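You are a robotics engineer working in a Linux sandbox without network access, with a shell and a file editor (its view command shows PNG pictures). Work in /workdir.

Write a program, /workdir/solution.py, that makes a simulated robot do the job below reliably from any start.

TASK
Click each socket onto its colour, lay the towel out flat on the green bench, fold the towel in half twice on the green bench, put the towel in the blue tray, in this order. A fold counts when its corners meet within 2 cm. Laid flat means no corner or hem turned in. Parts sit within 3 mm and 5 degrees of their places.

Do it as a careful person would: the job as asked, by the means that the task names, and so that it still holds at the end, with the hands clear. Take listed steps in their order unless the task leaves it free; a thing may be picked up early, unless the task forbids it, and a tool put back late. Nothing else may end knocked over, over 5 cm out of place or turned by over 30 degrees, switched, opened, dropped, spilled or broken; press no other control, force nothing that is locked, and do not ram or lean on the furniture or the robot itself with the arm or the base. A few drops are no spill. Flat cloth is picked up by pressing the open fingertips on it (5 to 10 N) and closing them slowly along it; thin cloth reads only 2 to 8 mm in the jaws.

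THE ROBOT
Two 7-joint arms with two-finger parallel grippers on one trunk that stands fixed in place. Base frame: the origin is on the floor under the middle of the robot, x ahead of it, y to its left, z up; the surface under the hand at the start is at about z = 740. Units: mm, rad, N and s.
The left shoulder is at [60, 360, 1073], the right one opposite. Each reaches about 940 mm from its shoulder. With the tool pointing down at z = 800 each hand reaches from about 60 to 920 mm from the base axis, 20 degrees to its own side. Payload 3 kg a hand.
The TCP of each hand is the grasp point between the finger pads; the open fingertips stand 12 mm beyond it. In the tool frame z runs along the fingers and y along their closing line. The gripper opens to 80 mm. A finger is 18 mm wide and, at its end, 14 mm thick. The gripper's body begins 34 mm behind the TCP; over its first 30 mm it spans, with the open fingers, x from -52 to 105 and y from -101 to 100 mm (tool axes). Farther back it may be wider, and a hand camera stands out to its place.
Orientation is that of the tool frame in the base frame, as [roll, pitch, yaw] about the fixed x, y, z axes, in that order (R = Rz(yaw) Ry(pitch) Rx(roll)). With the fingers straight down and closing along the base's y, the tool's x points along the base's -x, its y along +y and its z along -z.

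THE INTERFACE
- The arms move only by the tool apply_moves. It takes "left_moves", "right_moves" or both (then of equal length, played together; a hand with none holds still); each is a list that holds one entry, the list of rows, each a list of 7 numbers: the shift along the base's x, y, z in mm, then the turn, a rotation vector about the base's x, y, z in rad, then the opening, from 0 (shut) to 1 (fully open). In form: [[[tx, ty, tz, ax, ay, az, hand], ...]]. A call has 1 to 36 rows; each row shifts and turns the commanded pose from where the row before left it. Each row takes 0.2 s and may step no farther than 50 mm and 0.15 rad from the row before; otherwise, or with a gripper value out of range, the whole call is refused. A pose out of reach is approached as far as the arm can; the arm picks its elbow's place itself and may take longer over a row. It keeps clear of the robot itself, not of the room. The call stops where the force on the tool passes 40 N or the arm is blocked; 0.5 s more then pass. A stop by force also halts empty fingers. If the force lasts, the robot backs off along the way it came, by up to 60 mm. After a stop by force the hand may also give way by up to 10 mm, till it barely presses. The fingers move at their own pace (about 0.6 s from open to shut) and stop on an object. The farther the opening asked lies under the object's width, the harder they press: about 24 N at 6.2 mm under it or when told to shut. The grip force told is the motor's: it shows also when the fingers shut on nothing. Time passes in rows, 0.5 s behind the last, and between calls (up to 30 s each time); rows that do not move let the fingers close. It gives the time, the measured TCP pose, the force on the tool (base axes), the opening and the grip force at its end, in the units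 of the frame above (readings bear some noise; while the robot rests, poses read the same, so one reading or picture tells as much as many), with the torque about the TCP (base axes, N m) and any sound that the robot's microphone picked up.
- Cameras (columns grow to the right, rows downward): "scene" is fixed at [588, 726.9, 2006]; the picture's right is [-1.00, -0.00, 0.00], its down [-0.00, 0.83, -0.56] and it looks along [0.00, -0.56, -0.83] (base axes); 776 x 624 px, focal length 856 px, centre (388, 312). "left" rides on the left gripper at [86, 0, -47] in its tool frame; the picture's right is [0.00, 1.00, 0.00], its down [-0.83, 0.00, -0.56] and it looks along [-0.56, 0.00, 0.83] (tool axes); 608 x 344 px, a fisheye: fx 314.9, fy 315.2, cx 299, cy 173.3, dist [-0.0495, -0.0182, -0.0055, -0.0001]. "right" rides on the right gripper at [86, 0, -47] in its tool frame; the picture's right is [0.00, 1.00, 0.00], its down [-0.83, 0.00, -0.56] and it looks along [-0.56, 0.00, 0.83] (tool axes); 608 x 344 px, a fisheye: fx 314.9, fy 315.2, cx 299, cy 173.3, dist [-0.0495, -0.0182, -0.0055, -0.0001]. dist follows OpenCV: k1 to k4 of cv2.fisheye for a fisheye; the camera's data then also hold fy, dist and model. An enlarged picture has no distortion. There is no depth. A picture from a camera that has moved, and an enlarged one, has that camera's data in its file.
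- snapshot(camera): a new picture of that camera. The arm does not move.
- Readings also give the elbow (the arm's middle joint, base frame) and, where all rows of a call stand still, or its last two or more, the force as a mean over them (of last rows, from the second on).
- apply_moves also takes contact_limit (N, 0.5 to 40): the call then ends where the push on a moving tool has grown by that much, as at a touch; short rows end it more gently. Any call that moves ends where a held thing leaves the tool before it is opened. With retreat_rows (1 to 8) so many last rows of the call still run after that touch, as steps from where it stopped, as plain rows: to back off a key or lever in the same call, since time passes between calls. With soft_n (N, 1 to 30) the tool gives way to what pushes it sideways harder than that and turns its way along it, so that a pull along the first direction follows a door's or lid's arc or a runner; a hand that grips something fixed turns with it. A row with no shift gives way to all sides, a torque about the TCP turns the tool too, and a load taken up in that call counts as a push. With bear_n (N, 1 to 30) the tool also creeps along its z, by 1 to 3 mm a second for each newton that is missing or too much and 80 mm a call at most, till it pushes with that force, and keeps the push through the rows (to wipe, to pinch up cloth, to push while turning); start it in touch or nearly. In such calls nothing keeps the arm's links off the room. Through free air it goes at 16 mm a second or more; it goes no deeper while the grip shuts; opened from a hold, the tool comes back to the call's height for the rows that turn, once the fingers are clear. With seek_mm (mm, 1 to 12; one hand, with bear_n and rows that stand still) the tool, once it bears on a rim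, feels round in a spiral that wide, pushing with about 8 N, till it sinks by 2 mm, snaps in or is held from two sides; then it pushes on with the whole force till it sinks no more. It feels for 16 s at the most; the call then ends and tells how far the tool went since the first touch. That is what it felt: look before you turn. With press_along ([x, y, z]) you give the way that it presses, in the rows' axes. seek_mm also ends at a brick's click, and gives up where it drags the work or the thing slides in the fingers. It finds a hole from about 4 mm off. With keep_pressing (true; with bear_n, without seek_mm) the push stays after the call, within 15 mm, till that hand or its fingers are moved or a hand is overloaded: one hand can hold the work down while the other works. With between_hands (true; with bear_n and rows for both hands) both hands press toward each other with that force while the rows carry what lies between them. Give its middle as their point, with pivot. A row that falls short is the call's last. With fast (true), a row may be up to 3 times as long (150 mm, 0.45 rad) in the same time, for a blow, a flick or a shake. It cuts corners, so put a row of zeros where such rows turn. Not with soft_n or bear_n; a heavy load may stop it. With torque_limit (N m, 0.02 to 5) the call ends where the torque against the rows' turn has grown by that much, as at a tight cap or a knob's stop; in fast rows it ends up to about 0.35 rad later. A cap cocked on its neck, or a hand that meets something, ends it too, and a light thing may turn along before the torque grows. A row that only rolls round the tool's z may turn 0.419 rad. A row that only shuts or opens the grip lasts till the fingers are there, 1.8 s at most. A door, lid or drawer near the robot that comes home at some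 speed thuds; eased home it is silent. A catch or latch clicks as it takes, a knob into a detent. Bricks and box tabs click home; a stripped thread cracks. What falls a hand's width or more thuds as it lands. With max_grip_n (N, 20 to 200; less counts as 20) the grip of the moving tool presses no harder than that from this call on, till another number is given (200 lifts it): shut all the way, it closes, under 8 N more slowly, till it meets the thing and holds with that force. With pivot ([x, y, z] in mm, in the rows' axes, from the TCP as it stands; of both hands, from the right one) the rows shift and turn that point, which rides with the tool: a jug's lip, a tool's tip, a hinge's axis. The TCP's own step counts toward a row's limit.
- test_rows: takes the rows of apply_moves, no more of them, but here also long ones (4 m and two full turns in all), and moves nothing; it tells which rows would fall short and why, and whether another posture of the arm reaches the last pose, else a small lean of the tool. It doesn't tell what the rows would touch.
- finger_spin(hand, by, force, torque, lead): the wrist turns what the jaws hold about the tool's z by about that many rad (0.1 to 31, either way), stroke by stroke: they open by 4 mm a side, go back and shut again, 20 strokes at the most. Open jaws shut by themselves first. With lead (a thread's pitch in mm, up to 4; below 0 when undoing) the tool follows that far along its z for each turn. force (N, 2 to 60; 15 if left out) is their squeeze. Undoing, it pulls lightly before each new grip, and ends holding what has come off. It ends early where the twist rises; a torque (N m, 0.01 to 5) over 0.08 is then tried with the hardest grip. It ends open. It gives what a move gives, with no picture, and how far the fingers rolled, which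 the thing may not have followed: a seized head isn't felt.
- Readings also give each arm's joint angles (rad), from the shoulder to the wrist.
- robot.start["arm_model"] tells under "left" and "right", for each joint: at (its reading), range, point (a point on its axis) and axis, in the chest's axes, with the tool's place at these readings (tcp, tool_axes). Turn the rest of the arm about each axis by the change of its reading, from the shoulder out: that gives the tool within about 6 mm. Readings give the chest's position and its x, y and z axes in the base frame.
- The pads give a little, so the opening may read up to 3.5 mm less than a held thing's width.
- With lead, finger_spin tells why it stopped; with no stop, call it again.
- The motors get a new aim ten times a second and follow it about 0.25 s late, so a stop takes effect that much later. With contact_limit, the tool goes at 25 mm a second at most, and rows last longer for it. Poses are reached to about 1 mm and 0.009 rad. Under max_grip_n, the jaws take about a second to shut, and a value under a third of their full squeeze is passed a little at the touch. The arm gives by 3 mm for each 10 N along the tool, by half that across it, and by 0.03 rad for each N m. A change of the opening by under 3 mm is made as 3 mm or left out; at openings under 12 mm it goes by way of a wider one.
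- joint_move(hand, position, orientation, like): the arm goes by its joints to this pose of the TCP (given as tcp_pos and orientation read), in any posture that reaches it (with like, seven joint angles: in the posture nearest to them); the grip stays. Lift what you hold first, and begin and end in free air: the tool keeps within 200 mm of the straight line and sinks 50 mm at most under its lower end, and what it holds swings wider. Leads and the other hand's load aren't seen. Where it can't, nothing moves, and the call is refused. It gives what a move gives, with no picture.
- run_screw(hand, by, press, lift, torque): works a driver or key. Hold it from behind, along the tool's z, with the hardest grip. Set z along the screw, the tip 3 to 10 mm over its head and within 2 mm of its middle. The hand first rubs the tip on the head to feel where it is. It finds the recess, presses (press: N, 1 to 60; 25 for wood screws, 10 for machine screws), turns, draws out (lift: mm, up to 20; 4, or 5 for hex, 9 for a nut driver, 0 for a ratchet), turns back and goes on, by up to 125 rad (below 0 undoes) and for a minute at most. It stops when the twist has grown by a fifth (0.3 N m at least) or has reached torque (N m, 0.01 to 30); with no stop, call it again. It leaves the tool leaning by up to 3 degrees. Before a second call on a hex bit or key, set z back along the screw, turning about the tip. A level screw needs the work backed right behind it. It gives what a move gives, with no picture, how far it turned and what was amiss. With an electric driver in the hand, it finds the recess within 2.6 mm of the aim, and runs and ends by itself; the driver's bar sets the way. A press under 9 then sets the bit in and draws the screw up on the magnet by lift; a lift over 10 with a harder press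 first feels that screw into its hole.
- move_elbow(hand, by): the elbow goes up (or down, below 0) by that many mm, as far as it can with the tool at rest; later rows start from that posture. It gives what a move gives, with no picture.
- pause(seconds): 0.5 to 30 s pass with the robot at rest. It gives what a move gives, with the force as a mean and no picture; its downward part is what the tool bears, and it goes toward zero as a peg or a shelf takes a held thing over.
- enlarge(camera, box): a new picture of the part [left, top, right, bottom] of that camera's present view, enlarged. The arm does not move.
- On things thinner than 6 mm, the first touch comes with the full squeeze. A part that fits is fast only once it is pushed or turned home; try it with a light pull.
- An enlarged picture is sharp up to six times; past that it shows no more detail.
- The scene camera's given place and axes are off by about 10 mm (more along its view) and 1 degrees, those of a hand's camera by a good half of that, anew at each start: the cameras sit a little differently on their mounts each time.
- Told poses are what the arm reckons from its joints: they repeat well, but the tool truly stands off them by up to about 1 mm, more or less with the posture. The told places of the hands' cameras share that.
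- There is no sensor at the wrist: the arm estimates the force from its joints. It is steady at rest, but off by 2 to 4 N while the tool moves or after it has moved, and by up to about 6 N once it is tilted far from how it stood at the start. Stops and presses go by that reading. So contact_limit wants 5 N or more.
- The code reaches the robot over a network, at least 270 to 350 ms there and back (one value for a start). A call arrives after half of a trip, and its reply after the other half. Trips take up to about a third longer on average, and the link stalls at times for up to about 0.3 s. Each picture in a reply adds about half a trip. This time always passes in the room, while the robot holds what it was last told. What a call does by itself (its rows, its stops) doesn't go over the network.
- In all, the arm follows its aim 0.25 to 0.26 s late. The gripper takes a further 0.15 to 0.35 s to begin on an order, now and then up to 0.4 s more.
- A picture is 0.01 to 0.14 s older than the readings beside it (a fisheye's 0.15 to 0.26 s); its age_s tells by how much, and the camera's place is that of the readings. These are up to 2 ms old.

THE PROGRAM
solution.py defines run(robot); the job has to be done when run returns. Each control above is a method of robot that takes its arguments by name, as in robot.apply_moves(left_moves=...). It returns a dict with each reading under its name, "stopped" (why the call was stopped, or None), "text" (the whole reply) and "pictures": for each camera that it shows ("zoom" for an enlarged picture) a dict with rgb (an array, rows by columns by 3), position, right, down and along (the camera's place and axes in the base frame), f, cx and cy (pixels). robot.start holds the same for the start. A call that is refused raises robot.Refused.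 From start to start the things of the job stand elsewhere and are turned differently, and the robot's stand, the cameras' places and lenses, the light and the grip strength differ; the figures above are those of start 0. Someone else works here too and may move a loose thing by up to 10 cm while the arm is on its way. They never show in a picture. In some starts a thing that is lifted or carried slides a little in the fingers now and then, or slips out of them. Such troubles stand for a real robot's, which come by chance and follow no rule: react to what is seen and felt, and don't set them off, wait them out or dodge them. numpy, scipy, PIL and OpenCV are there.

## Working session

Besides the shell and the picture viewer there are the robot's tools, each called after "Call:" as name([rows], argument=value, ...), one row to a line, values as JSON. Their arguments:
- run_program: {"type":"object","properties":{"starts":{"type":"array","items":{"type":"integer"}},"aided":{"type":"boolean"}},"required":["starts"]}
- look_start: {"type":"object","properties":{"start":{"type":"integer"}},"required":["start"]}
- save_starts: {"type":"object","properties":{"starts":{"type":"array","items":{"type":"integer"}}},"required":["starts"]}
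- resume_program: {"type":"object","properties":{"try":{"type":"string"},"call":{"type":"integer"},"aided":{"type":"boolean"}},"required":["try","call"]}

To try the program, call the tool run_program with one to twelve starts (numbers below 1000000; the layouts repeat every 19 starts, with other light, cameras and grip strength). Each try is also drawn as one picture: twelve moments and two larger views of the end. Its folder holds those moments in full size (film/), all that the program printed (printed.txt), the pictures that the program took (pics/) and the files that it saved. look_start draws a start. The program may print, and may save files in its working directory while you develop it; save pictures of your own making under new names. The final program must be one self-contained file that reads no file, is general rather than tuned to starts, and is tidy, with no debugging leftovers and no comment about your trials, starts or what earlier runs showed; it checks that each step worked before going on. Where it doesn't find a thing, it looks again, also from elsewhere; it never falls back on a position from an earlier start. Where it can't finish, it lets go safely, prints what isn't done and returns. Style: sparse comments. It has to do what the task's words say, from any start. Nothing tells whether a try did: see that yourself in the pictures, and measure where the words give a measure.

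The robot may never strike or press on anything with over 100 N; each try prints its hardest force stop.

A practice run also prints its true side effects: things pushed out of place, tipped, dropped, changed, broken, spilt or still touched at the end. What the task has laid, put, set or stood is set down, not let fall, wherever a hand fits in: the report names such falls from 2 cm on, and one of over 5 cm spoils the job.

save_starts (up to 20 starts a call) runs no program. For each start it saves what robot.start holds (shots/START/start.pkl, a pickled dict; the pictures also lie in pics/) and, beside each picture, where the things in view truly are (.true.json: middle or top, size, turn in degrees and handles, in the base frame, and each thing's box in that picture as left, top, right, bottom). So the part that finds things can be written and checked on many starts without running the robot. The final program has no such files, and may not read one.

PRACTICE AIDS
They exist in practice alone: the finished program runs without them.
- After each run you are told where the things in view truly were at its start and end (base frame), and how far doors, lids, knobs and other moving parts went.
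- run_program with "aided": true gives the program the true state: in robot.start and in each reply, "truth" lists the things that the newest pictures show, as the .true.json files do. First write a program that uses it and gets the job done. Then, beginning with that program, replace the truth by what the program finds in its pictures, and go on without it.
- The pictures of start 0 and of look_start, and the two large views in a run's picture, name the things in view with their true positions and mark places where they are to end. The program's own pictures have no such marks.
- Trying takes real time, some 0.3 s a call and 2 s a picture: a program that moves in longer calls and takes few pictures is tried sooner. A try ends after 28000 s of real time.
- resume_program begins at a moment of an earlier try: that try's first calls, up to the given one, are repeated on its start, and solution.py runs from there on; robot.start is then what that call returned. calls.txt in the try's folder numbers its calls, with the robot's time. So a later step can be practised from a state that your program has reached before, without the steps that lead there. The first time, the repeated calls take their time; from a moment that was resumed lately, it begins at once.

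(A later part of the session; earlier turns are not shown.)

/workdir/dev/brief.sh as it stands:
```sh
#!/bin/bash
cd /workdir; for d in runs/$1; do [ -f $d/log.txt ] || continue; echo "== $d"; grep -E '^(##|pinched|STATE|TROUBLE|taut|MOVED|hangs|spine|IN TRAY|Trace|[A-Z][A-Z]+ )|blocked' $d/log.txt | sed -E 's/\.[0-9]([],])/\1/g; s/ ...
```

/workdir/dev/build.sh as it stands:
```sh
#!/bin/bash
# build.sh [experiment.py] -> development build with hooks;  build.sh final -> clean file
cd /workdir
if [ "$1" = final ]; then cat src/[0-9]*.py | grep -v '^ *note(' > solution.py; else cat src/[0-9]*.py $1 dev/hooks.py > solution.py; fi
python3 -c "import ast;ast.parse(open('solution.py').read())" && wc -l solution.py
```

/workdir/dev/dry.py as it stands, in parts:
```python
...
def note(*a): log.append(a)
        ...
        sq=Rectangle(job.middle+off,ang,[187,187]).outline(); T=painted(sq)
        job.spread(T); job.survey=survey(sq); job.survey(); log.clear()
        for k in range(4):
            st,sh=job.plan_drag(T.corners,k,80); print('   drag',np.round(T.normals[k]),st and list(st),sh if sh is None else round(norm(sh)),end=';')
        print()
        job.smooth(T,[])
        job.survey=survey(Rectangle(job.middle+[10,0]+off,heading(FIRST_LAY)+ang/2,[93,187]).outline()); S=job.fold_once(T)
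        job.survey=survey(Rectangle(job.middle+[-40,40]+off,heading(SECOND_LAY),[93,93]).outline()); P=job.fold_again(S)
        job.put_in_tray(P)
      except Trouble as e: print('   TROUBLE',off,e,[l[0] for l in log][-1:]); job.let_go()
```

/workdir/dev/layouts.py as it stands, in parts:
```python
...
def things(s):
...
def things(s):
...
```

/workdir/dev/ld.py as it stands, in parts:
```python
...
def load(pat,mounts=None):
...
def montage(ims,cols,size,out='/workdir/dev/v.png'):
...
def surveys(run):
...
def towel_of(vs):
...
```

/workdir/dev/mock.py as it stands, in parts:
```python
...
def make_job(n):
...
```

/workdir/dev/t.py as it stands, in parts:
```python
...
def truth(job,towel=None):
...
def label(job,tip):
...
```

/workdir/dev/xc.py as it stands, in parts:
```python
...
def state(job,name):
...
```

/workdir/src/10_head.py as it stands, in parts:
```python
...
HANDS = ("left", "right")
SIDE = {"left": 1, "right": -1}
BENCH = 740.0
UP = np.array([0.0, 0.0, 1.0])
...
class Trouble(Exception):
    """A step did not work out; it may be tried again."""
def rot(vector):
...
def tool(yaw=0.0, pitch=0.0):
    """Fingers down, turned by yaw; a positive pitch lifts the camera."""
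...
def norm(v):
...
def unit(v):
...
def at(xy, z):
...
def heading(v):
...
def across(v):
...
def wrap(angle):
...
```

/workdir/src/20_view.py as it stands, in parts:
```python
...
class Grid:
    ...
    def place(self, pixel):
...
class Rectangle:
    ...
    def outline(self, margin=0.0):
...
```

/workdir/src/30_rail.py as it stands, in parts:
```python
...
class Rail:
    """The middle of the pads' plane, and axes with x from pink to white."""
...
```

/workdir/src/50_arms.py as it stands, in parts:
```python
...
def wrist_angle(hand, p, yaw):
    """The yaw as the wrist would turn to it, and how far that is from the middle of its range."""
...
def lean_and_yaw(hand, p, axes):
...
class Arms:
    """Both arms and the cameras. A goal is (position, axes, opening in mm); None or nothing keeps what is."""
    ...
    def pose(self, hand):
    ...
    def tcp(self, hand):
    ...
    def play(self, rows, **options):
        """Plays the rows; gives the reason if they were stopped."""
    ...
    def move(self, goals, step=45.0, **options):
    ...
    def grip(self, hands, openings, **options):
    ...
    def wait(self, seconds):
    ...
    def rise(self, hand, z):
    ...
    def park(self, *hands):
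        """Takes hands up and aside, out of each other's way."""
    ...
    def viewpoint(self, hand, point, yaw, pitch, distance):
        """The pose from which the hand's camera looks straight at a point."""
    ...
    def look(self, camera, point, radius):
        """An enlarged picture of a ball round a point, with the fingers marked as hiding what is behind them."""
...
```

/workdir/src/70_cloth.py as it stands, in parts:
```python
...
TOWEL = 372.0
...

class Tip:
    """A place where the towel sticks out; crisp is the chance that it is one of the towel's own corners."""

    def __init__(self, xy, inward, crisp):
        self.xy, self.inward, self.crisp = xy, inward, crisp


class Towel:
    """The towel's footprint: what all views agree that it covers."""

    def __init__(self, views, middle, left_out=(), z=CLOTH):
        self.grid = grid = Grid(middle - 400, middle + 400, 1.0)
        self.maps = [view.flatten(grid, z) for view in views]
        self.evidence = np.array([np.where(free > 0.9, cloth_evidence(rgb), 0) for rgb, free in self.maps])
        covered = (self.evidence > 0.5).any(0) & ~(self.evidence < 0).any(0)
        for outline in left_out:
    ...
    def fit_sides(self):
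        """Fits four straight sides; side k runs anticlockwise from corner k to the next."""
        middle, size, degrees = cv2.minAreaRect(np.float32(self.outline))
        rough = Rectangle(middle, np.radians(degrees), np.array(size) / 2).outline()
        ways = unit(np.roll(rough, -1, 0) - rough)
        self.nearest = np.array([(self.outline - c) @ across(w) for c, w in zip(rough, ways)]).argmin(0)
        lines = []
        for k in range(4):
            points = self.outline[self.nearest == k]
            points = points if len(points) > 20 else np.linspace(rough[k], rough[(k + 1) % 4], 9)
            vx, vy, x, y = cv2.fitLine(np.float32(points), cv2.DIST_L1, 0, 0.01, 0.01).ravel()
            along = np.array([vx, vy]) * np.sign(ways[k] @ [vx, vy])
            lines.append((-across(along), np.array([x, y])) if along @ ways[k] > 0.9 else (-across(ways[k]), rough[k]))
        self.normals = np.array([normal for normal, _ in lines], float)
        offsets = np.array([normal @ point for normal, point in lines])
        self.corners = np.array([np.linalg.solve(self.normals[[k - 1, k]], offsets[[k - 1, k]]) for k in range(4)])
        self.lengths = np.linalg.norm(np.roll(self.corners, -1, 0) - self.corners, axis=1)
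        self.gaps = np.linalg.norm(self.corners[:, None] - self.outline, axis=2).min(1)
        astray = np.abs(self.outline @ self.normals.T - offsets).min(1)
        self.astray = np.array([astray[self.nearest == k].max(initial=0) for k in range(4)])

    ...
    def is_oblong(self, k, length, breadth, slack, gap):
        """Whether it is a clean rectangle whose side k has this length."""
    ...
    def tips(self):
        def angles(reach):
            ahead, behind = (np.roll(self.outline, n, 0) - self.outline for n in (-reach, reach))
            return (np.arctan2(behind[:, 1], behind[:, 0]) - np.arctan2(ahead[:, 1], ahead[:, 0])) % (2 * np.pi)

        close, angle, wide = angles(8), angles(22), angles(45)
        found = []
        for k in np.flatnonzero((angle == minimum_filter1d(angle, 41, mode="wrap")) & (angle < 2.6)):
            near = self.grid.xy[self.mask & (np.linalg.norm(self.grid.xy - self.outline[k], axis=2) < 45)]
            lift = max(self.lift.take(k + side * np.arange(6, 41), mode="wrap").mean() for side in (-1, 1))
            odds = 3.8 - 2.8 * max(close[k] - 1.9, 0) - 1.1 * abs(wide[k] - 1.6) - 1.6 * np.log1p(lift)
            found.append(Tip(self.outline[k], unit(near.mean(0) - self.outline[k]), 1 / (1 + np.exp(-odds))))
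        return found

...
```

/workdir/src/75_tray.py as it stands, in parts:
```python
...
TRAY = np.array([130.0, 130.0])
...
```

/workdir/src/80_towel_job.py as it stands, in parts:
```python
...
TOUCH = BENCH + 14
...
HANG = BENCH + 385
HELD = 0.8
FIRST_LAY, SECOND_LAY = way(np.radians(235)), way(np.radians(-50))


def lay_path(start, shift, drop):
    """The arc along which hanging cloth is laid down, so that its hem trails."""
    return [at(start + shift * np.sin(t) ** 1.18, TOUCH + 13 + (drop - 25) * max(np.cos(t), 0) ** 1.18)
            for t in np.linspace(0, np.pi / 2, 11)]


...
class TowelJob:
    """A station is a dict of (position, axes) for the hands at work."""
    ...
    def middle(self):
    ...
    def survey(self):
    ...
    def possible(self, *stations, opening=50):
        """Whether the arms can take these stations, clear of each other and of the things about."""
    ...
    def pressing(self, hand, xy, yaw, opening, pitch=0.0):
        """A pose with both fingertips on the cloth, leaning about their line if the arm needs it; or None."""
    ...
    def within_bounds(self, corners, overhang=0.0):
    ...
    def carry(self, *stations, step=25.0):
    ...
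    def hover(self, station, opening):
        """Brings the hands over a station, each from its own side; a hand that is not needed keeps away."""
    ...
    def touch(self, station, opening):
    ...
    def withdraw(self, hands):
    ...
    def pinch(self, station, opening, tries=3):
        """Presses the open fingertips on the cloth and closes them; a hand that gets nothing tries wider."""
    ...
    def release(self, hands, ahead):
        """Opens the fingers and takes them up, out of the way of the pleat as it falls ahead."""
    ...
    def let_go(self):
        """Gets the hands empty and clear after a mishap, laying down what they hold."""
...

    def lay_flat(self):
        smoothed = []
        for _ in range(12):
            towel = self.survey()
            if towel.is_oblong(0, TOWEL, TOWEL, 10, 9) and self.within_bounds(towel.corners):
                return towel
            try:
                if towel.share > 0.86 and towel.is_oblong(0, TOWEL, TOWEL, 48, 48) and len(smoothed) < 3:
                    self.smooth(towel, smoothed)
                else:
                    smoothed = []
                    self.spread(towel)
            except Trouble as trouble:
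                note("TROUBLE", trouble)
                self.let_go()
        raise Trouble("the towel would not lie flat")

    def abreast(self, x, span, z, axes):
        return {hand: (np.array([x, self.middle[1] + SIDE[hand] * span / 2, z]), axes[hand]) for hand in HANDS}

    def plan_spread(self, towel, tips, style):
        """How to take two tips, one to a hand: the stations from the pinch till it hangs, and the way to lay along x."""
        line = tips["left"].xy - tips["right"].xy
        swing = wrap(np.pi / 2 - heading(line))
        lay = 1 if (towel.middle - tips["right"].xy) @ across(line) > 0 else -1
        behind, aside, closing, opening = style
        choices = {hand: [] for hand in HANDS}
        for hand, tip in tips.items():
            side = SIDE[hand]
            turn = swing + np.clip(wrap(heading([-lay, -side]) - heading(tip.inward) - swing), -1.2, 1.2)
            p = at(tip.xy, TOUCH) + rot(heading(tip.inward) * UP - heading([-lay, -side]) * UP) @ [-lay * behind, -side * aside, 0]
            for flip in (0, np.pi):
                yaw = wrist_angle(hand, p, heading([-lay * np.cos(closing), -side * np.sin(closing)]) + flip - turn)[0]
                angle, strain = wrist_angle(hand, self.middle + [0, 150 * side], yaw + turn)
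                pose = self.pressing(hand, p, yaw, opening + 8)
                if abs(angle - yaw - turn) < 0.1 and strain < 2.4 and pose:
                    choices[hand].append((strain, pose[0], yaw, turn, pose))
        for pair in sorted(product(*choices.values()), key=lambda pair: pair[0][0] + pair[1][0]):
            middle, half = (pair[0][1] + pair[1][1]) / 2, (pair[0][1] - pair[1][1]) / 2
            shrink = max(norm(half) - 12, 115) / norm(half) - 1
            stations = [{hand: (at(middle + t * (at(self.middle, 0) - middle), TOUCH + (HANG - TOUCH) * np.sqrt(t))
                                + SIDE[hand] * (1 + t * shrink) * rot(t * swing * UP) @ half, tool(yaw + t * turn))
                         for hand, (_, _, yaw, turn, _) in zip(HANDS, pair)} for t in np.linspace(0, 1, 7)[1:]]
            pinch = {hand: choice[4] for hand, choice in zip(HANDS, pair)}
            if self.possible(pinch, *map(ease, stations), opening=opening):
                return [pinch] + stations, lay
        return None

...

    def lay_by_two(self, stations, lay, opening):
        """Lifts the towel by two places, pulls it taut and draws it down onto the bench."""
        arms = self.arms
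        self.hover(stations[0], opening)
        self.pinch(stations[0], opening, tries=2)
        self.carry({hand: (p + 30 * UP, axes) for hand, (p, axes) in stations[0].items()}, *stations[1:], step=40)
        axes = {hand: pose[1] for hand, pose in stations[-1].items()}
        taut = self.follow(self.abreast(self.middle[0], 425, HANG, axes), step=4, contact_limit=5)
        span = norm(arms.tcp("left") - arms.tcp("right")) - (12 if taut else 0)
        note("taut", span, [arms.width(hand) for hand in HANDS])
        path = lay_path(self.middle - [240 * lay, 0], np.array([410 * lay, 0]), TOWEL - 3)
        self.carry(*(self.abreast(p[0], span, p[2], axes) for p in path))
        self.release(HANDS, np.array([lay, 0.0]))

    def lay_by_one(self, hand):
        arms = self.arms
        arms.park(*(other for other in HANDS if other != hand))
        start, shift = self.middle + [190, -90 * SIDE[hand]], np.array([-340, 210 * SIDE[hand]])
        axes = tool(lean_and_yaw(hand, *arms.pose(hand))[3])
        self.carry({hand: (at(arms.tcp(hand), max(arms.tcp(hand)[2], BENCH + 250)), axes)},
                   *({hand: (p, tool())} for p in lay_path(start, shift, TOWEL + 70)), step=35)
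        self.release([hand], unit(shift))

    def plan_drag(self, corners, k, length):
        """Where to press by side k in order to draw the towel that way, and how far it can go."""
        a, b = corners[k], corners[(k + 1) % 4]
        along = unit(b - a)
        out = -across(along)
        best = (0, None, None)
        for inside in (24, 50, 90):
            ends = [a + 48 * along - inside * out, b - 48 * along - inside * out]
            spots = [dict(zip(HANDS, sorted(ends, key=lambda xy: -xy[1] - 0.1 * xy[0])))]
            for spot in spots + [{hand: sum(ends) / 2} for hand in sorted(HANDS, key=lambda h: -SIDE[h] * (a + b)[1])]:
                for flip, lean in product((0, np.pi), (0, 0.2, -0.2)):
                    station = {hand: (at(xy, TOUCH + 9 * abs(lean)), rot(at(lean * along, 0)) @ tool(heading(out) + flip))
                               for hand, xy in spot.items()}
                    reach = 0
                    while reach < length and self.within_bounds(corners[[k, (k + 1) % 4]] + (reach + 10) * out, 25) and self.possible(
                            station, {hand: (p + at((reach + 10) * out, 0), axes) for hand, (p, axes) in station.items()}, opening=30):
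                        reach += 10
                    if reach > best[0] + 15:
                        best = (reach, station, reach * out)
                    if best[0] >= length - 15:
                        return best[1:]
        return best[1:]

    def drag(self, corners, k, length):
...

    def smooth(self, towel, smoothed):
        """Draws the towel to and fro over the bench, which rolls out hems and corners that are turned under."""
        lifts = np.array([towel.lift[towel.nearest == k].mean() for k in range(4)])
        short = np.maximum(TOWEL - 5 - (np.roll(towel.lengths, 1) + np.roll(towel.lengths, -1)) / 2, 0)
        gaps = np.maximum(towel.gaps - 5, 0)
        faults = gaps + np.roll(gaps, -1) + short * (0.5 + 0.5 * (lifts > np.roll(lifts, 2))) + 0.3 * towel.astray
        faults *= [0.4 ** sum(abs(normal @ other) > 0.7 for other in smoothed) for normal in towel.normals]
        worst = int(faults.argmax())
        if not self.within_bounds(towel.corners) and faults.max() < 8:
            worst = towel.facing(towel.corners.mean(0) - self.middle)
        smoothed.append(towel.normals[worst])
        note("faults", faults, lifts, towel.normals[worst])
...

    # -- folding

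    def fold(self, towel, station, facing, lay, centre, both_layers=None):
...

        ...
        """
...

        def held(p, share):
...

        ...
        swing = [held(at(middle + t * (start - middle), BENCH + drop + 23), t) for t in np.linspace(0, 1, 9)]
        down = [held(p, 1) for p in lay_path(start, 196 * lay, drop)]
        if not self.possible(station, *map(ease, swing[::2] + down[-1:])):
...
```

```bash
cd /workdir; cat > dev/state.py <<'E'
# state.py run call -> prints a restore() for resumed experiments
import sys,re,glob,pickle,numpy as np
sys.path.insert(0,'/workdir/dev'); from layouts import things
run=sys.argv[1]; call=int(sys.argv[2]); s=int(run.split('start')[1]); d=things(s%19)
m={}
for f in sorted(glob.glob(f'/workdir/runs/{run}/v*_views_round.pkl'))[:4]:
    x=pickle.load(open(f,'rb')); m[x['camera']]=x['mount'].tolist()
log=open(f'/workdir/runs/{run}/log.txt').read()
b=[float(x) for x in re.search(r'^bench (\S+) (\S+)',log,re.M).groups()]
k=re.search(r'^  #%d '%(call+1),log,re.M); tr=re.findall(r'^tray (\S+) (\S+)',log[:k.start()] if k else log,re.M)
r=d['socket rail']; bd=d['socket board']
print(f'''
def restore(robot):
    robot.start=dict(robot.start); robot.start['pictures']={{c:robot._r.snapshot(camera=c)['pictures'][c] for c in ('scene',)+HANDS}}
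    arms=Arms(robot); arms.mounts.update({{k:np.array(v) for k,v in {m}.items()}})
    job=TowelJob(arms,Rail(np.array({r['centre'][:2]}+[766.]),rot([0,0,np.radians({r['yaw']}+90)])),Rectangle({bd['centre'][:2]},np.radians({bd['yaw']}+90),(170,90)))
    job.near_edge,job.left_limit={b}; job.variant=0
    job.tray.place=Rectangle({tr[-1][0]},np.radians({tr[-1][1]}),TRAY); job.tray.moved=job.tray.place.middle-{tr[0][0]}; job.tray.turned=np.radians({tr[-1][1]}-{tr[0][1]})
    return arms,job
''')
E
cat > dev/res.sh <<'E'
#!/bin/bash
# res.sh run call exp.py
cd /workdir; (cat dev/xt.py; python3 dev/state.py $1 $2; cat dev/$3) > dev/t.py; dev/build.sh dev/t.py
E
chmod +x dev/res.sh
cat > dev/x12.py <<'E'
def peek(job,hand,xy,out,name):
    arms=job.arms; yaw=min((wrist_angle(hand,xy,heading(out)+f) for f in (1.57,-1.57)),key=lambda w:w[1])[0]
    p,axes=arms.viewpoint(hand,at(xy,745),yaw,-0.3,150); arms.move({hand:[(at(arms.tcp(hand),max(arms.tcp(hand)[2],800)),),(p,axes,80)]})
    arms.look(hand,at(xy,745),45); arms.look('scene',at(job.middle,745),300); note('PEEK',name,truth(job))
def iron(job,hand,corner,out,force,inside=42,wide=44,hold=8):
    arms=job.arms
    st={hand:next(p for p in (job.pressing(hand,corner-inside*out,heading(out)+f,50) for f in (1.57,-1.57)) if p)}
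    job.hover(st,0); job.touch(st,0)
    gaps=np.r_[0,0,np.arange(4,wide+1,4),[wide]*hold]; creep=np.r_[0,0,np.diff(gaps)[:-1]]/2
    arms.play({hand:[[*c*out,0,0,0,0,g/80] for c,g in zip(creep,gaps)]},bear_n=force)
    arms.look(hand,at(corner,745),45)
    arms.rise(hand,800)
def run(robot):
    arms,job=restore(robot); T=job.survey(); k=T.gaps.argmax(); c=T.corners[k]; out=unit(c-T.middle); hand='left' if c[1]>T.middle[1] else 'right'
    arms.park('right' if hand=='left' else 'left')
    peek(job,hand,c,out,'before')
    iron(job,hand,c,out,6,50,44); peek(job,hand,c,out,'6N')
    iron(job,hand,c,out,18,50,60); peek(job,hand,c,out,'18N')
    arms.wait(10); peek(job,hand,c,out,'later')
    job.survey()
E
dev/res.sh 034_start4 256 x12.py
```

```text
1920 solution.py
```

Call:
resume_program(try="034_start4", call=256, aided=true)

```text
start 4: the program ran to its end; ended at 693 s after 41 calls; force stops 1, the hardest at 40 N; side effects: towel tray was pushed out of place; picture: runs/035_start4/film.png
truly, at the start (base frame, mm): socket rail middle [569.0, 243.0, 763.0], turned -87.0 degrees; banded socket middle [532.0, 304.0, 768.0], turned 173.0 degrees; banded socket middle [628.0, 431.0, 748.0], turned 1.0 degrees; banded socket middle [425.0, 311.0, 768.0], turned -70.0 degrees; banded socket middle [446.0, 351.0, 768.0], turned -159.0 degrees; banded socket middle [721.0, 376.0, 768.0], turned -176.0 degrees; banded socket middle [406.0, 359.0, 768.0], turned -88.0 degrees; banded socket middle [606.0, 336.0, 768.0], turned -67.0 degrees; banded socket middle [547.0, 383.0, 768.0], turned 80.0 degrees; towel middle [607.0, -27.0, 760.0], its own corners [[644.0, -54.0, 741.0], [656.0, 58.0, 755.0], [557.0, 36.0, 741.0], [592.0, -166.0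, 741.0]], 25% lying open; green bench top [770.0, -10.0, 740.0], turned -90.0 degrees; towel tray top [612.0, -366.0, 744.0], turned -97.0 degrees; socket board middle [566.0, 301.0, 746.0], turned -87.0 degrees; blue tray middle [612.0, -366.0, 755.0], turned -97.0 degrees
truly, at the end (base frame, mm): socket rail middle [569.0, 243.0, 763.0], turned -87.0 degrees; banded socket middle [532.0, 304.0, 768.0], turned 173.0 degrees; banded socket middle [628.0, 431.0, 748.0], turned 1.0 degrees; banded socket middle [425.0, 311.0, 768.0], turned -70.0 degrees; banded socket middle [446.0, 351.0, 768.0], turned -159.0 degrees; banded socket middle [721.0, 376.0, 768.0], turned -176.0 degrees; banded socket middle [406.0, 359.0, 768.0], turned -88.0 degrees; banded socket middle [606.0, 336.0, 768.0], turned -67.0 degrees; banded socket middle [547.0, 383.0, 768.0], turned 80.0 degrees; towel middle [648.0, -64.0, 741.0], its own corners [[819.0, -259.0, 741.0], [455.0, -234.0, 745.0], [480.0, 131.0, 741.0], [826.0, 91.0, 758.0]], 99% lying open; green bench top [770.0, -10.0, 740.0], turned -90.0 degrees; towel tray top [585.0, -456.0, 744.0], turned -90.0 degrees; socket board middle [566.0, 301.0, 746.0], turned -87.0 degrees
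```

```bash
cd /workdir; dev/brief.sh 035_start4; grep bear_n runs/035_start4/log.txt | cut -c1-200; cat > dev/pics.py <<'E'
exec(open('/workdir/dev/ld.py').read())
r=os.path.basename(sorted(glob.glob('/workdir/runs/*'))[-1])
ims=[v.img for v in load(r+'/v*') if v.name.endswith(tuple(x+'.pkl' for x in sys.argv[1].split(','))) and (v.camera!='scene' or len(sys.argv)>4)]
montage(ims,int(sys.argv[3]) if len(sys.argv)>3 else 4,int(sys.argv[2]) if len(sys.argv)>2 else 330)
E
python3 dev/pics.py peek,iron 330 3
```

```text
== runs/035_start4
STATE 1.01 open 0.99 z [1,4,1,15] d [364,365,341,346,517,483] [377,374,378,368] [7,11,7,26] [8,7,17,19]
PEEK before open 0.99 z [1,4,1,15] d [364,365,341,346,517,483]
PEEK 6N open 1.00 z [1,5,1,17] d [364,366,348,349,517,491]
PEEK 18N open 0.99 z [1,5,1,18] d [364,365,348,350,516,493]
PEEK later open 0.99 z [1,5,1,18] d [364,365,348,350,516,493]
STATE 1.02 open 0.99 z [1,5,1,18] d [364,365,348,350,516,493] [376,377,375,372] [7,11,6,18] [7,7,11,13]
  #14 t=648 21 {'bear_n': 6} (l [786.6,64.6,753.7] (0 -2 6) 43.50 0)  
  #23 t=665 25 {'bear_n': 18} (l [793.7,67.6,753.5] (-4 -5 18) 57.90 0)  
```

View /workdir/dev/v.png

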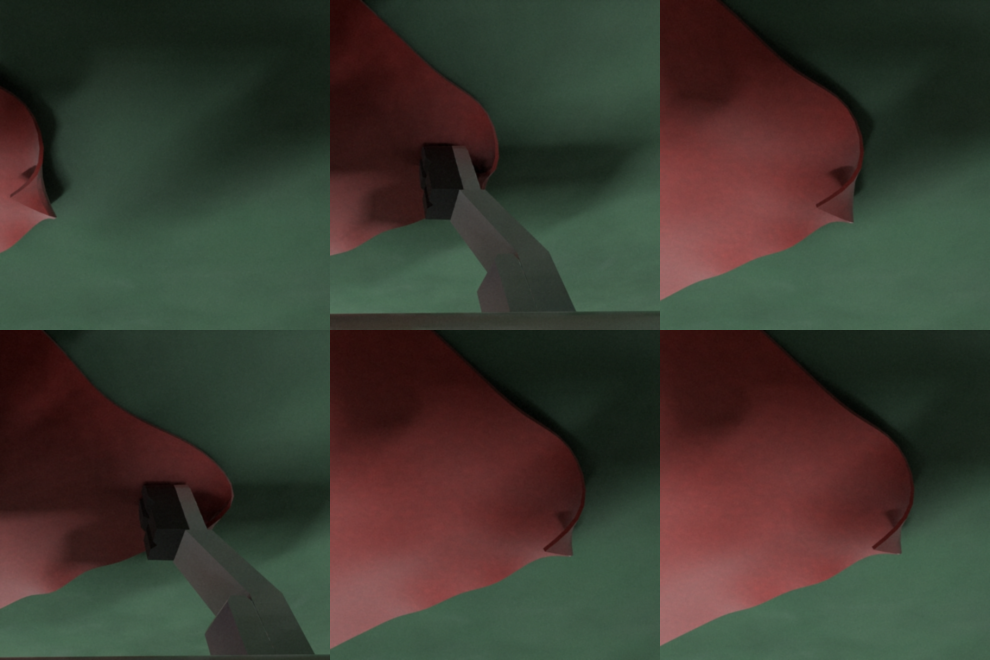

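```bash
cd /workdir; python3 - <<'E'
s=open('dev/x12.py').read()
s=s[:s.index('def iron')]+'''def iron(job,hand,corner,out,force,lift,end=6):
    arms=job.arms; other='right' if hand=='left' else 'left'
    st={hand:next(p for p in (job.pressing(hand,corner-55*out,heading(out)+f,50) for f in (0,3.14)) if p),
        other:next(p for p in (job.pressing(other,corner-300*out,f,50) for f in (0,0.5,-0.5)) if p)}
    job.hover(st,0); job.touch(st,0)
    arms.grip([other],[0]*3,bear_n=12,keep_pressing=True)
    arms.grip([hand],[0]*2,bear_n=3); p=arms.tcp(hand)
    if lift:
        arms.move({hand:(p+lift*UP,)}); arms.move({hand:(at(corner-end*out,p[2]+lift),)},step=5)
    else: arms.play({hand:[[*(55-end)/10*out,0,0,0,0,0]]*10},bear_n=3)
    arms.look(hand,at(corner,745),45)
    arms.grip([hand],[0]*12,bear_n=force)
    arms.look(hand,at(corner,745),45)
    job.withdraw(HANDS); arms.park(other)
def run(robot):
    arms,job=restore(robot); T=job.survey(); k=T.gaps.argmax(); c=T.corners[k]; out=unit(c-T.middle); hand='left' if c[1]>T.middle[1] else 'right'
    iron(job,hand,c,out,8,3,14); peek(job,hand,c,out,'a')
    iron(job,hand,c,out,25,0,10); peek(job,hand,c,out,'b')
    arms.wait(10); peek(job,hand,c,out,'later')
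'''
open('dev/x12.py','w').write(s)
E
dev/res.sh 034_start4 256 x12.py
```

```text
1923 solution.py
```

Call:
resume_program(try="034_start4", call=256, aided=true)

```text
start 4: the program ran to its end; ended at 699 s after 42 calls; force stops 0; side effects: towel tray was pushed out of place; picture: runs/036_start4/film.png
truly, at the start (base frame, mm): socket rail middle [569.0, 243.0, 763.0], turned -87.0 degrees; banded socket middle [532.0, 304.0, 768.0], turned 173.0 degrees; banded socket middle [628.0, 431.0, 748.0], turned 1.0 degrees; banded socket middle [425.0, 311.0, 768.0], turned -70.0 degrees; banded socket middle [446.0, 351.0, 768.0], turned -159.0 degrees; banded socket middle [721.0, 376.0, 768.0], turned -176.0 degrees; banded socket middle [406.0, 359.0, 768.0], turned -88.0 degrees; banded socket middle [606.0, 336.0, 768.0], turned -67.0 degrees; banded socket middle [547.0, 383.0, 768.0], turned 80.0 degrees; towel middle [607.0, -27.0, 760.0], its own corners [[644.0, -54.0, 741.0], [656.0, 58.0, 755.0], [557.0, 36.0, 741.0], [592.0, -166.0, 741.0]], 25% lying open; green bench top [770.0, -10.0, 740.0], turned -90.0 degrees; towel tray top [612.0, -366.0, 744.0], turned -97.0 degrees; socket board middle [566.0, 301.0, 746.0], turned -87.0 degrees; blue tray middle [612.0, -366.0, 755.0], turned -97.0 degrees
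truly, at the end (base frame, mm): socket rail middle [569.0, 243.0, 763.0], turned -87.0 degrees; banded socket middle [532.0, 304.0, 768.0], turned 173.0 degrees; banded socket middle [628.0, 431.0, 748.0], turned 1.0 degrees; banded socket middle [425.0, 311.0, 768.0], turned -70.0 degrees; banded socket middle [446.0, 351.0, 768.0], turned -159.0 degrees; banded socket middle [721.0, 376.0, 768.0], turned -176.0 degrees; banded socket middle [406.0, 359.0, 768.0], turned -88.0 degrees; banded socket middle [606.0, 336.0, 768.0], turned -67.0 degrees; banded socket middle [547.0, 383.0, 768.0], turned 80.0 degrees; towel middle [622.0, -89.0, 741.0], its own corners [[795.0, -273.0, 741.0], [431.0, -262.0, 745.0], [459.0, 102.0, 741.0], [811.0, 80.0, 759.0]], 97% lying open; green bench top [770.0, -10.0, 740.0], turned -90.0 degrees; towel tray top [585.0, -456.0, 744.0], turned -90.0 degrees; socket board middle [566.0, 301.0, 746.0], turned -87.0 degrees; blue tray middle [585.0, -456.0, 755.0], turned -90.0 degrees
```

```bash
cd /workdir; dev/brief.sh 036_start4; grep bear_n runs/036_start4/log.txt | cut -c1-200; python3 dev/pics.py peek,iron 330 3
```

```text
== runs/036_start4
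STATE 1.01 open 0.99 z [1,4,1,15] d [364,365,341,346,517,483] [378,376,379,368] [7,11,7,27] [8,8,18,19]
PEEK a open 0.99 z [1,5,1,21] d [364,365,354,357,517,501]
PEEK b open 0.97 z [1,5,1,19] d [364,365,353,353,503,511]
PEEK later open 0.97 z [1,5,1,19] d [364,365,353,353,503,511]
  #10 t=638 3 {'bear_n': 12, 'keep_pressing': True} (r [587.4,-119.3,754.1] (-2 2 12) 0.00 17)  
  #11 t=639 2 {'bear_n': 3} (l [765.9,47.0,755.8] (-1 0 2) 0.00 16)  
  #15 t=646 12 {'bear_n': 8} (l [797.6,75.1,753.5] (-1 0 8) 0.00 16)  
  #25 t=666 3 {'bear_n': 12, 'keep_pressing': True} (r [587.9,-119.2,754.0] (-2 -1 11) 0.00 17)  
  #26 t=667 2 {'bear_n': 3} (l [766.4,46.9,754.2] (-2 -1 2) 0.00 14)  
  #27 t=670 10 {'bear_n': 3} (l [799.5,78.1,753.8] (-3 -1 3) 0.00 14)  
  #29 t=674 12 {'bear_n': 25} (l [802.7,76.7,753.7] (-6 1 25) 0.00 14)  
```

View /workdir/dev/v.png

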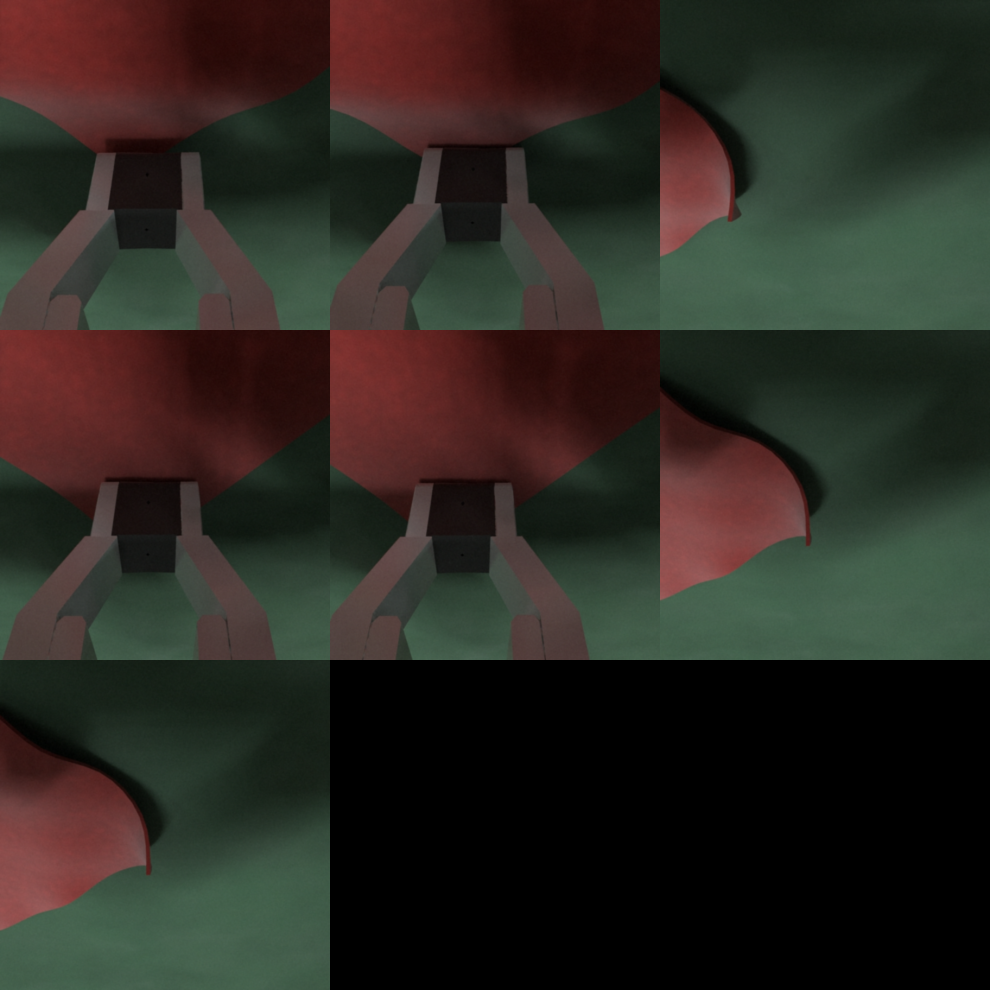

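```bash
cd /workdir; python3 - <<'E'
p='src/70_cloth.py'; s=open(p).read()
old=s[s.index("class Tip:"):s.index("class Towel:")]
s=s.replace(old,'''class Tip:
    """A place where the towel sticks out; crisp is the chance that it is one of the towel's own corners."""

    def __init__(self, outline, k, crisp):
        self.outline, self.xy, self.crisp = np.roll(outline, -k, 0), outline[k], crisp

    def beside(self, run):
        """The outline's point so far anticlockwise from the tip, and the way out of the towel there."""
        return self.outline[run], -across(unit(self.outline[run + 14] - self.outline[run - 14]))


''')
s=s.replace('''            near = self.grid.xy[self.mask & (np.linalg.norm(self.grid.xy - self.outline[k], axis=2) < 45)]
''','')
s=s.replace("Tip(self.outline[k], unit(near.mean(0) - self.outline[k]), 1 / (1 + np.exp(-odds)))","Tip(self.outline, k, 1 / (1 + np.exp(-odds)))")
open(p,'w').write(s)

p='src/80_towel_job.py'; s=open(p).read()
s=s.replace('''def lay_path(start, shift, drop):
    """The arc along which hanging cloth is laid down, so that its hem trails."""
    return [at(start + shift * np.sin(t) ** 1.18, TOUCH + 13 + (drop - 25) * max(np.cos(t), 0) ** 1.18)
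            for t in np.linspace(0, np.pi / 2, 11)]
''','''def fold_path(start, shift, drop):
    """The arc along which a hanging fold is laid down."""
    return [at(start + shift * np.sin(t) ** 1.18, TOUCH + 13 + (drop - 25) * max(np.cos(t), 0) ** 1.18)
            for t in np.linspace(0, np.pi / 2, 11)]


def lay_path(end, ahead, height=HANG):
    """The way along which the hanging towel is drawn down, so that its hem trails and it has no slack."""
    knee = at(end - 315 * ahead, height - 50)
    return [at(end - 425 * ahead, height), *np.linspace(knee, at(end, TOUCH + 13), 6)]
''')
s=s.replace("down = [held(p, 1) for p in lay_path(","down = [held(p, 1) for p in fold_path(")
old=s[s.index("    def lay_flat"):s.index("    def abreast")]
s=s.replace(old,'''    def lay_flat(self):
        tried, shares = [], []
        for _ in range(ROUNDS):
            towel = self.survey()
            try:
                if towel.share > 0.72 and towel.is_oblong(0, TOWEL, TOWEL, 110, 55) and len(tried) < 7:
                    if self.smooth(towel, tried):
                        return towel
                else:
                    tried, shares = [], shares + [towel.share]
                    tangled = len(shares) > 2 and max(shares[-3:]) < 0.5
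                    shares = [] if tangled else shares
                    self.spread(towel, tangled)
            except Trouble as trouble:
                note("TROUBLE", trouble)
                self.let_go()
        raise Trouble("the towel would not lie flat")

''')
old=s[s.index("    def plan_spread"):s.index("    def lay_by_two")]
s=s.replace(old,'''    def hem_grasps(self, hand, tip, run):
        """Poses that scoop up the hem beside a tip, each with the way out; a pinch would crease a corner for good."""
        xy, out = tip.beside(run)
        poses = (self.pressing(hand, xy - INSET * out, heading(out) + turn, PINCH + 8) for turn in (np.pi / 2, -np.pi / 2))
        return [(*pose, out) for pose in poses if pose]

    def plan_spread(self, towel, tips):
        """How to take two tips, one to a hand: the stations from the pinch till it hangs, and the way to lay along x."""
        line = tips["left"].xy - tips["right"].xy
        lay = 1 if (towel.middle - tips["right"].xy) @ across(line) > 0 else -1
        plans = []
        for grasps in product(*(self.hem_grasps(hand, tip, -lay * SIDE[hand] * BESIDE) for hand, tip in tips.items())):
            middle, half = (grasps[0][0] + grasps[1][0]) / 2, (grasps[0][0] - grasps[1][0]) / 2
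            swing, shrink = wrap(np.pi / 2 - heading(half)), max(norm(half) - 12, 105) / norm(half) - 1
            stations, strains = [{} for _ in range(7)], []
            for hand, (p, axes, out) in zip(HANDS, grasps):
                yaw = lean_and_yaw(hand, p, axes)[3]
                turn = swing + np.clip(wrap(heading([lay, 0]) - heading(out) - swing), -1.2, 1.2)
                final, strain = wrist_angle(hand, self.middle + [0, 150 * SIDE[hand]], yaw + turn)
                strains.append(strain + abs(final - yaw - turn))
                for station, t in zip(stations, np.linspace(0, 1, 7)):
                    station[hand] = (at(middle + t * (at(self.middle, 0) - middle), TOUCH + (HANG - TOUCH) * np.sqrt(t))
                                     + SIDE[hand] * (1 + t * shrink) * rot(t * swing * UP) @ half, tool(yaw + t * turn))
                stations[0][hand] = (p, axes)
            if max(strains) < 2.4 and self.possible(stations[0], *map(ease, stations[1:]), opening=PINCH):
                plans.append((max(strains), stations))
        return plans and (min(plans, key=lambda plan: plan[0])[1], lay)

    def spread(self, towel, tangled):
        """Takes the towel by what seem to be neighbouring corners, or else by one tip, and lays it down afresh."""
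        tips = towel.tips()
        worth = {tip: np.sqrt(tip.crisp) + 0.15 * self.chance.random()
                 - 0.5 * sum(norm(tip.xy - xy) < 60 for xy in self.missed[-4:]) for tip in tips}

        def merit(pair):
            line = pair[0].xy - pair[1].xy
            length = norm(line)
            return worth[pair[0]] + worth[pair[1]] + (length / 350 if length < TOWEL + 18 else 0) + 0.15 * line[1] / length

        pairs = [pair for pair in permutations(tips, 2) if norm(pair[0].xy - pair[1].xy) > 170 and (pair[0].xy - pair[1].xy)[1] > -90]
        for pair in sorted(pairs, key=merit, reverse=True)[:0 if tangled else 6]:
            plan = self.plan_spread(towel, dict(zip(HANDS, pair)))
            if plan:
                note("## spread", plan[1], [(t.xy, t.crisp, label(self, t)) for t in pair])
                return self.lay_by_two(*plan)
        for tip in sorted(tips, key=worth.get, reverse=True):
            for hand, run in product(sorted(HANDS, key=lambda h: -SIDE[h] * tip.xy[1]), (BESIDE, -BESIDE)):
                for p, axes, _ in self.hem_grasps(hand, tip, run):
                    note("## by one", hand, tip.xy, tip.crisp, label(self, tip))
                    self.hover({hand: (p, axes)}, PINCH)
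                    self.pinch({hand: (p, axes)}, PINCH)
                    return self.lay_by_one(hand)
        raise Trouble("the towel is out of reach")

''')
s=s.replace("def lay_by_two(self, stations, lay, opening):","def lay_by_two(self, stations, lay):").replace("self.hover(stations[0], opening)","self.hover(stations[0], PINCH)").replace("self.pinch(stations[0], opening, tries=2)","self.pinch(stations[0], PINCH, tries=2)")
s=s.replace("self.abreast(self.middle[0], 425, HANG, axes)","self.abreast(self.middle[0], 400, HANG, axes)")
s=s.replace('''        path = lay_path(self.middle - [240 * lay, 0], np.array([410 * lay, 0]), TOWEL - 3)
        self.carry(*(self.abreast(p[0], span, p[2], axes) for p in path))
        self.release(HANDS, np.array([lay, 0.0]))''','''        ahead = np.array([lay, 0.0])
        self.carry(*(self.abreast(p[0], span, p[2], axes) for p in lay_path(self.middle + 165 * ahead, ahead)))
        self.release(HANDS, ahead)''')
old=s[s.index("        start, shift = self.middle + [190"):s.index("    def plan_drag")]
s=s.replace(old,'''        ahead = np.array([-0.6, 0.8 * SIDE[hand]])
        axes = tool(lean_and_yaw(hand, *arms.pose(hand))[3])
        self.carry({hand: (at(arms.tcp(hand), max(arms.tcp(hand)[2], BENCH + 300)), axes)},
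                   *({hand: (p, tool())} for p in lay_path(self.middle + 245 * ahead, ahead, HANG + 70)), step=35)
        self.release([hand], ahead)

''')
old=s[s.index("    def smooth("):s.index("    # -- folding")]
s=s.replace(old,'''    def sweep(self, towel, k):
        """Strokes a corner outward with one hand while the other holds the towel down."""
        arms, corner = self.arms, towel.corners[k]
        out = unit(towel.normals[k] + towel.normals[k - 1])
        for hand, turn, aside in product(sorted(HANDS, key=lambda h: -SIDE[h] * out[1]), (0, np.pi), (0, 1, 2)):
            other = HANDS[hand == "left"]
            start, end = (self.pressing(hand, corner - inside * out, heading(out) + turn, 10) for inside in (2 * towel.gaps[k] + 25, 8))
            spot = towel.middle - 40 * out + [0, 60 * aside * SIDE[other]]
            anchor = self.pressing(other, spot, 0, 10)
            if start and end and anchor and self.possible({hand: (start[0], end[1]), other: anchor}, {hand: end, other: anchor}, opening=10):
                break
        else:
            return
        note("## sweep", hand, corner, towel.gaps[k])
        station = {hand: (at(start[0], end[0][2]), end[1]), other: anchor}
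        self.hover(station, 0)
        self.touch(station, 0)
        arms.grip([other], [0] * 3, bear_n=10, keep_pressing=True)
        arms.grip([hand], [0] * 2, bear_n=3)
        z = arms.tcp(hand)[2] + 2
        arms.move({hand: [(at(arms.tcp(hand), z),), (at(end[0], z),)]}, step=6)
        arms.grip([hand], [0] * 6, bear_n=8)
        self.withdraw(HANDS)

    def smooth(self, towel, tried):
        """Tries the next remedy for what is amiss with a towel that is nearly flat; tells whether nothing is."""
        short = TOWEL - (np.roll(towel.lengths, 1) + np.roll(towel.lengths, -1)) / 2
        off = towel.normals @ (towel.middle - self.middle)
        swept = [sum(kind == "sweep" and way_out @ (corner - towel.middle) > 200 for kind, way_out in tried) for corner in towel.corners]
        dragged = np.array([sum(kind == "drag" and abs(way_out @ normal) > 0.7 for kind, way_out in tried) for normal in towel.normals])
        corners = np.maximum(towel.gaps - np.where(np.multiply(swept, dragged.min() > 0), 20, 12), 0)
        hems = np.maximum(short - 8, 0) + np.maximum(towel.astray - 9, 0) + np.maximum(off - 25, 0)
        if not self.within_bounds(towel.corners):
            hems[off.argmax()] += 10
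        note("FAULTS", corners, hems, off)
        if not corners.any() and not hems.any():
            return True
        worst = int(corners.argmax())
        if corners.any() and hems.max() < 10 and swept[worst] <= dragged.min():
            tried.append(("sweep", unit(towel.corners[worst] - towel.middle)))
            self.sweep(towel, worst)
            return False
        k = int(((hems + corners + np.roll(corners, -1) + 1) * 0.3 ** dragged).argmax())
        k = (k + 2) % 4 if off[k] > 0 else k
        tried.append(("drag", towel.normals[k]))
        corners = self.drag(towel.corners, k, 70 + short[k] - off[k])
        self.drag(corners, (k + 2) % 4, max((corners.mean(0) - self.middle) @ towel.normals[k] + 10, 30))
        return False

''')
s=s.replace("HELD = 0.8\n","HELD = 0.8\nPINCH, INSET, BESIDE = 42, 15, 42\nROUNDS = 14\n")
open(p,'w').write(s)
p='src/70_cloth.py'; s=open(p).read()
s=s.replace('''        self.astray = np.array([astray[self.nearest == k].max(initial=0) for k in range(4)])''','''        astray *= np.linalg.norm(self.corners[:, None] - self.outline, axis=2).min(0) > 45
        self.astray = np.array([astray[self.nearest == k].max(initial=0) for k in range(4)])''')
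open(p,'w').write(s)
p='dev/dry.py'; s=open(p).read()
s=s.replace("job.spread(T);","job.spread(T,False); job.spread(T,True);").replace("job.smooth(T,[])","job.smooth(T,[])\n        for k in range(4):\n            log.clear(); job.sweep(T,k)\n            if not log: print('   no sweep',T.corners[k])")
s=s.replace("        for k in range(4):\n            st,sh","        for k in range(0):\n            st,sh").replace("        print()\n","")
open('dev/dry.py','w').write(s)
E
python3 dev/dry.py 2 7 12 16 2>&1 | cut -c1-150 | uniq | head -40
cat > dev/q.py <<'E'
exec(open('/workdir/dev/mock.py').read())
for d in sorted(glob.glob('/workdir/runs/034*')):
    r=os.path.basename(d)
    for vs in surveys(r)[1:4]:
        job=make_job(int(r.split('start')[1])); job.arms.robot.truth=vs[-1].truth; T=towel_of(vs); job.lay_by_two=job.lay_by_one=job.hover=job.pinch=lambda *a:0
        print(r,round(T.share,2),end=' '); job.spread(T,False)
E
python3 dev/q.py | sed 's/np.float64//g; s/array//g' | cut -c1-170
```

```text
layout 2 [ 540.   -239.92] 260.0 22 [ 560.   -622.92]
layout 7 [ 572.   -158.05] 360.0 104 [ 592.   -541.05]
   !reach left [ 706.1   -64.41 1072.29] 715 follow carry
   !reach left [ 704.73  -76.91 1078.75] 723 follow carry
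   !reach left [ 703.35  -89.42 1085.21] 730 follow carry
   !reach left [ 701.98 -101.93 1091.67] 738 follow carry
   !reach left [ 700.61 -114.44 1098.12] 746 follow carry
   !reach left [ 699.23 -126.94 1104.58] 754 follow carry
   !reach left [ 697.86 -139.45 1111.04] 763 follow carry
   !reach left [ 696.49 -151.96 1117.5 ] 771 follow carry
   !reach left [ 695.11 -164.47 1123.96] 780 follow carry
   !reach left [ 693.74 -176.97 1130.42] 788 follow carry
   !reach left [ 692.36 -189.48 1136.87] 797 follow carry
   !reach left [ 690.99 -201.99 1143.33] 806 follow carry
   !reach left [ 689.62 -214.5  1149.79] 815 follow carry
   !reach left [ 688.24 -227.   1156.25] 825 follow carry
   !reach left [ 686.87 -239.51 1162.71] 834 follow carry
   !reach left [ 685.5  -252.02 1169.17] 843 follow carry
   !reach left [ 684.12 -264.52 1175.62] 853 follow carry
   !reach left [ 682.75 -277.03 1182.08] 863 follow carry
   !reach left [ 681.37 -289.54 1188.54] 873 follow carry
   !reach left [ 680.   -302.05 1195.  ] 883 follow carry
   !reach left [ 663.5  -280.05 1182.5 ] 833 follow carry
   !reach left [ 647.   -258.05 1170.  ] 784 follow carry
   !reach left [ 630.5  -236.05 1157.5 ] 735 follow carry
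layout 12 [572. -32.] 360.0 230 [ 592. -415.]
layout 16 [540.   -99.28] 260.0 163 [ 560.   -482.28]
034_start1 0.28 ## spread 1 [(([ 524.14, -105.93]), (0.17131301518750014), '1:33'), (([ 404.48, -348.16]), (0.82880297600173), '3:1')]
034_start1 0.36 ## spread -1 [(([723.57, -10.3 ]), (0.13884227526978626), '1:23'), (([ 570.45, -289.67]), (0.15606129860064086), '2:111')]
034_start1 0.62 ## spread -1 [(([324.14, -38.09]), (0.022192142759773503), '2:82'), (([ 354.95, -413.32]), (0.7968689186789498), '3:1')]
034_start13 0.24 ## spread 1 [(([680.96,  78.9 ]), (0.3755721913603365), '1:50'), (([ 541.78, -130.68]), (0.898563280168174), '3:2')]
034_start13 0.55 ## spread -1 [(([538.78, -37.42]), (0.9478333454198145), '2:3'), (([ 737.82, -254.25]), (0.6768411949287385), '3:0')]
034_start13 0.77 ## spread 1 [(([659.99, 153.45]), (0.9106183808562307), '1:0'), (([ 658.59, -214.49]), (0.8611146068184838), '0:18')]
034_start16 0.24 ## spread 1 [(([573.14,   9.03]), (0.4694043083010009), '1:3'), (([ 496.77, -248.78]), (0.8557172035109424), '3:1')]
034_start16 0.42 ## spread -1 [(([583.13,  16.48]), (0.03364603294325907), '0:71'), (([ 746.67, -292.79]), (0.5405369404159107), '3:2')]
034_start16 0.61 ## spread 1 [(([476.65, 129.46]), (0.4136327783724133), '1:3'), (([ 606.79, -190.88]), (0.7584972221314791), '0:2')]
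034_start4 0.24 ## spread 1 [(([617.75,  87.76]), (0.383249213172528), '1:48'), (([ 592.02, -163.52]), (0.8256233398659606), '3:2')]
034_start4 0.33 ## spread -1 [(([712.12,   2.5 ]), (0.651641964339881), '1:56'), (([ 363.69, -165.12]), (0.4046271981983938), '3:69')]
034_start4 0.4 ## spread 1 [(([566.83, -10.92]), (0.8843288080969395), '2:0'), (([ 474.55, -287.55]), (0.34274526704629504), '3:34')]
034_start7 0.2 ## spread 1 [(([633.8 ,  -4.99]), (0.3951603648828872), '1:3'), (([ 451.4 , -159.32]), (0.927507942442844), '3:1')]
034_start7 0.34 ## spread 1 [(([737.79, -43.31]), (0.2131747292486819), '1:7'), (([ 596.83, -272.17]), (0.2751395164869958), '2:31')]
034_start7 0.63 ## spread -1 [(([457.22, -65.17]), (0.9277324055315678), '0:1'), (([ 539.86, -310.72]), (0.48772631038353026), '3:90')]
034_start9 0.2 ## spread 1 [(([599.62,   0.33]), (0.45631134199129864), '1:4'), (([ 490.78, -201.14]), (0.8100641317265311), '3:1')]
034_start9 0.33 ## spread -1 [(([675.5 , -27.53]), (0.41974886358616503), '1:54'), (([ 338.2 , -207.84]), (0.16554856382378008), '3:82')]
034_start9 0.34 ## spread 1 [(([456.35,  13.59]), (0.8596706111916756), '2:3'), (([ 489.51, -230.68]), (0.7629303060635159), '0:18')]
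```

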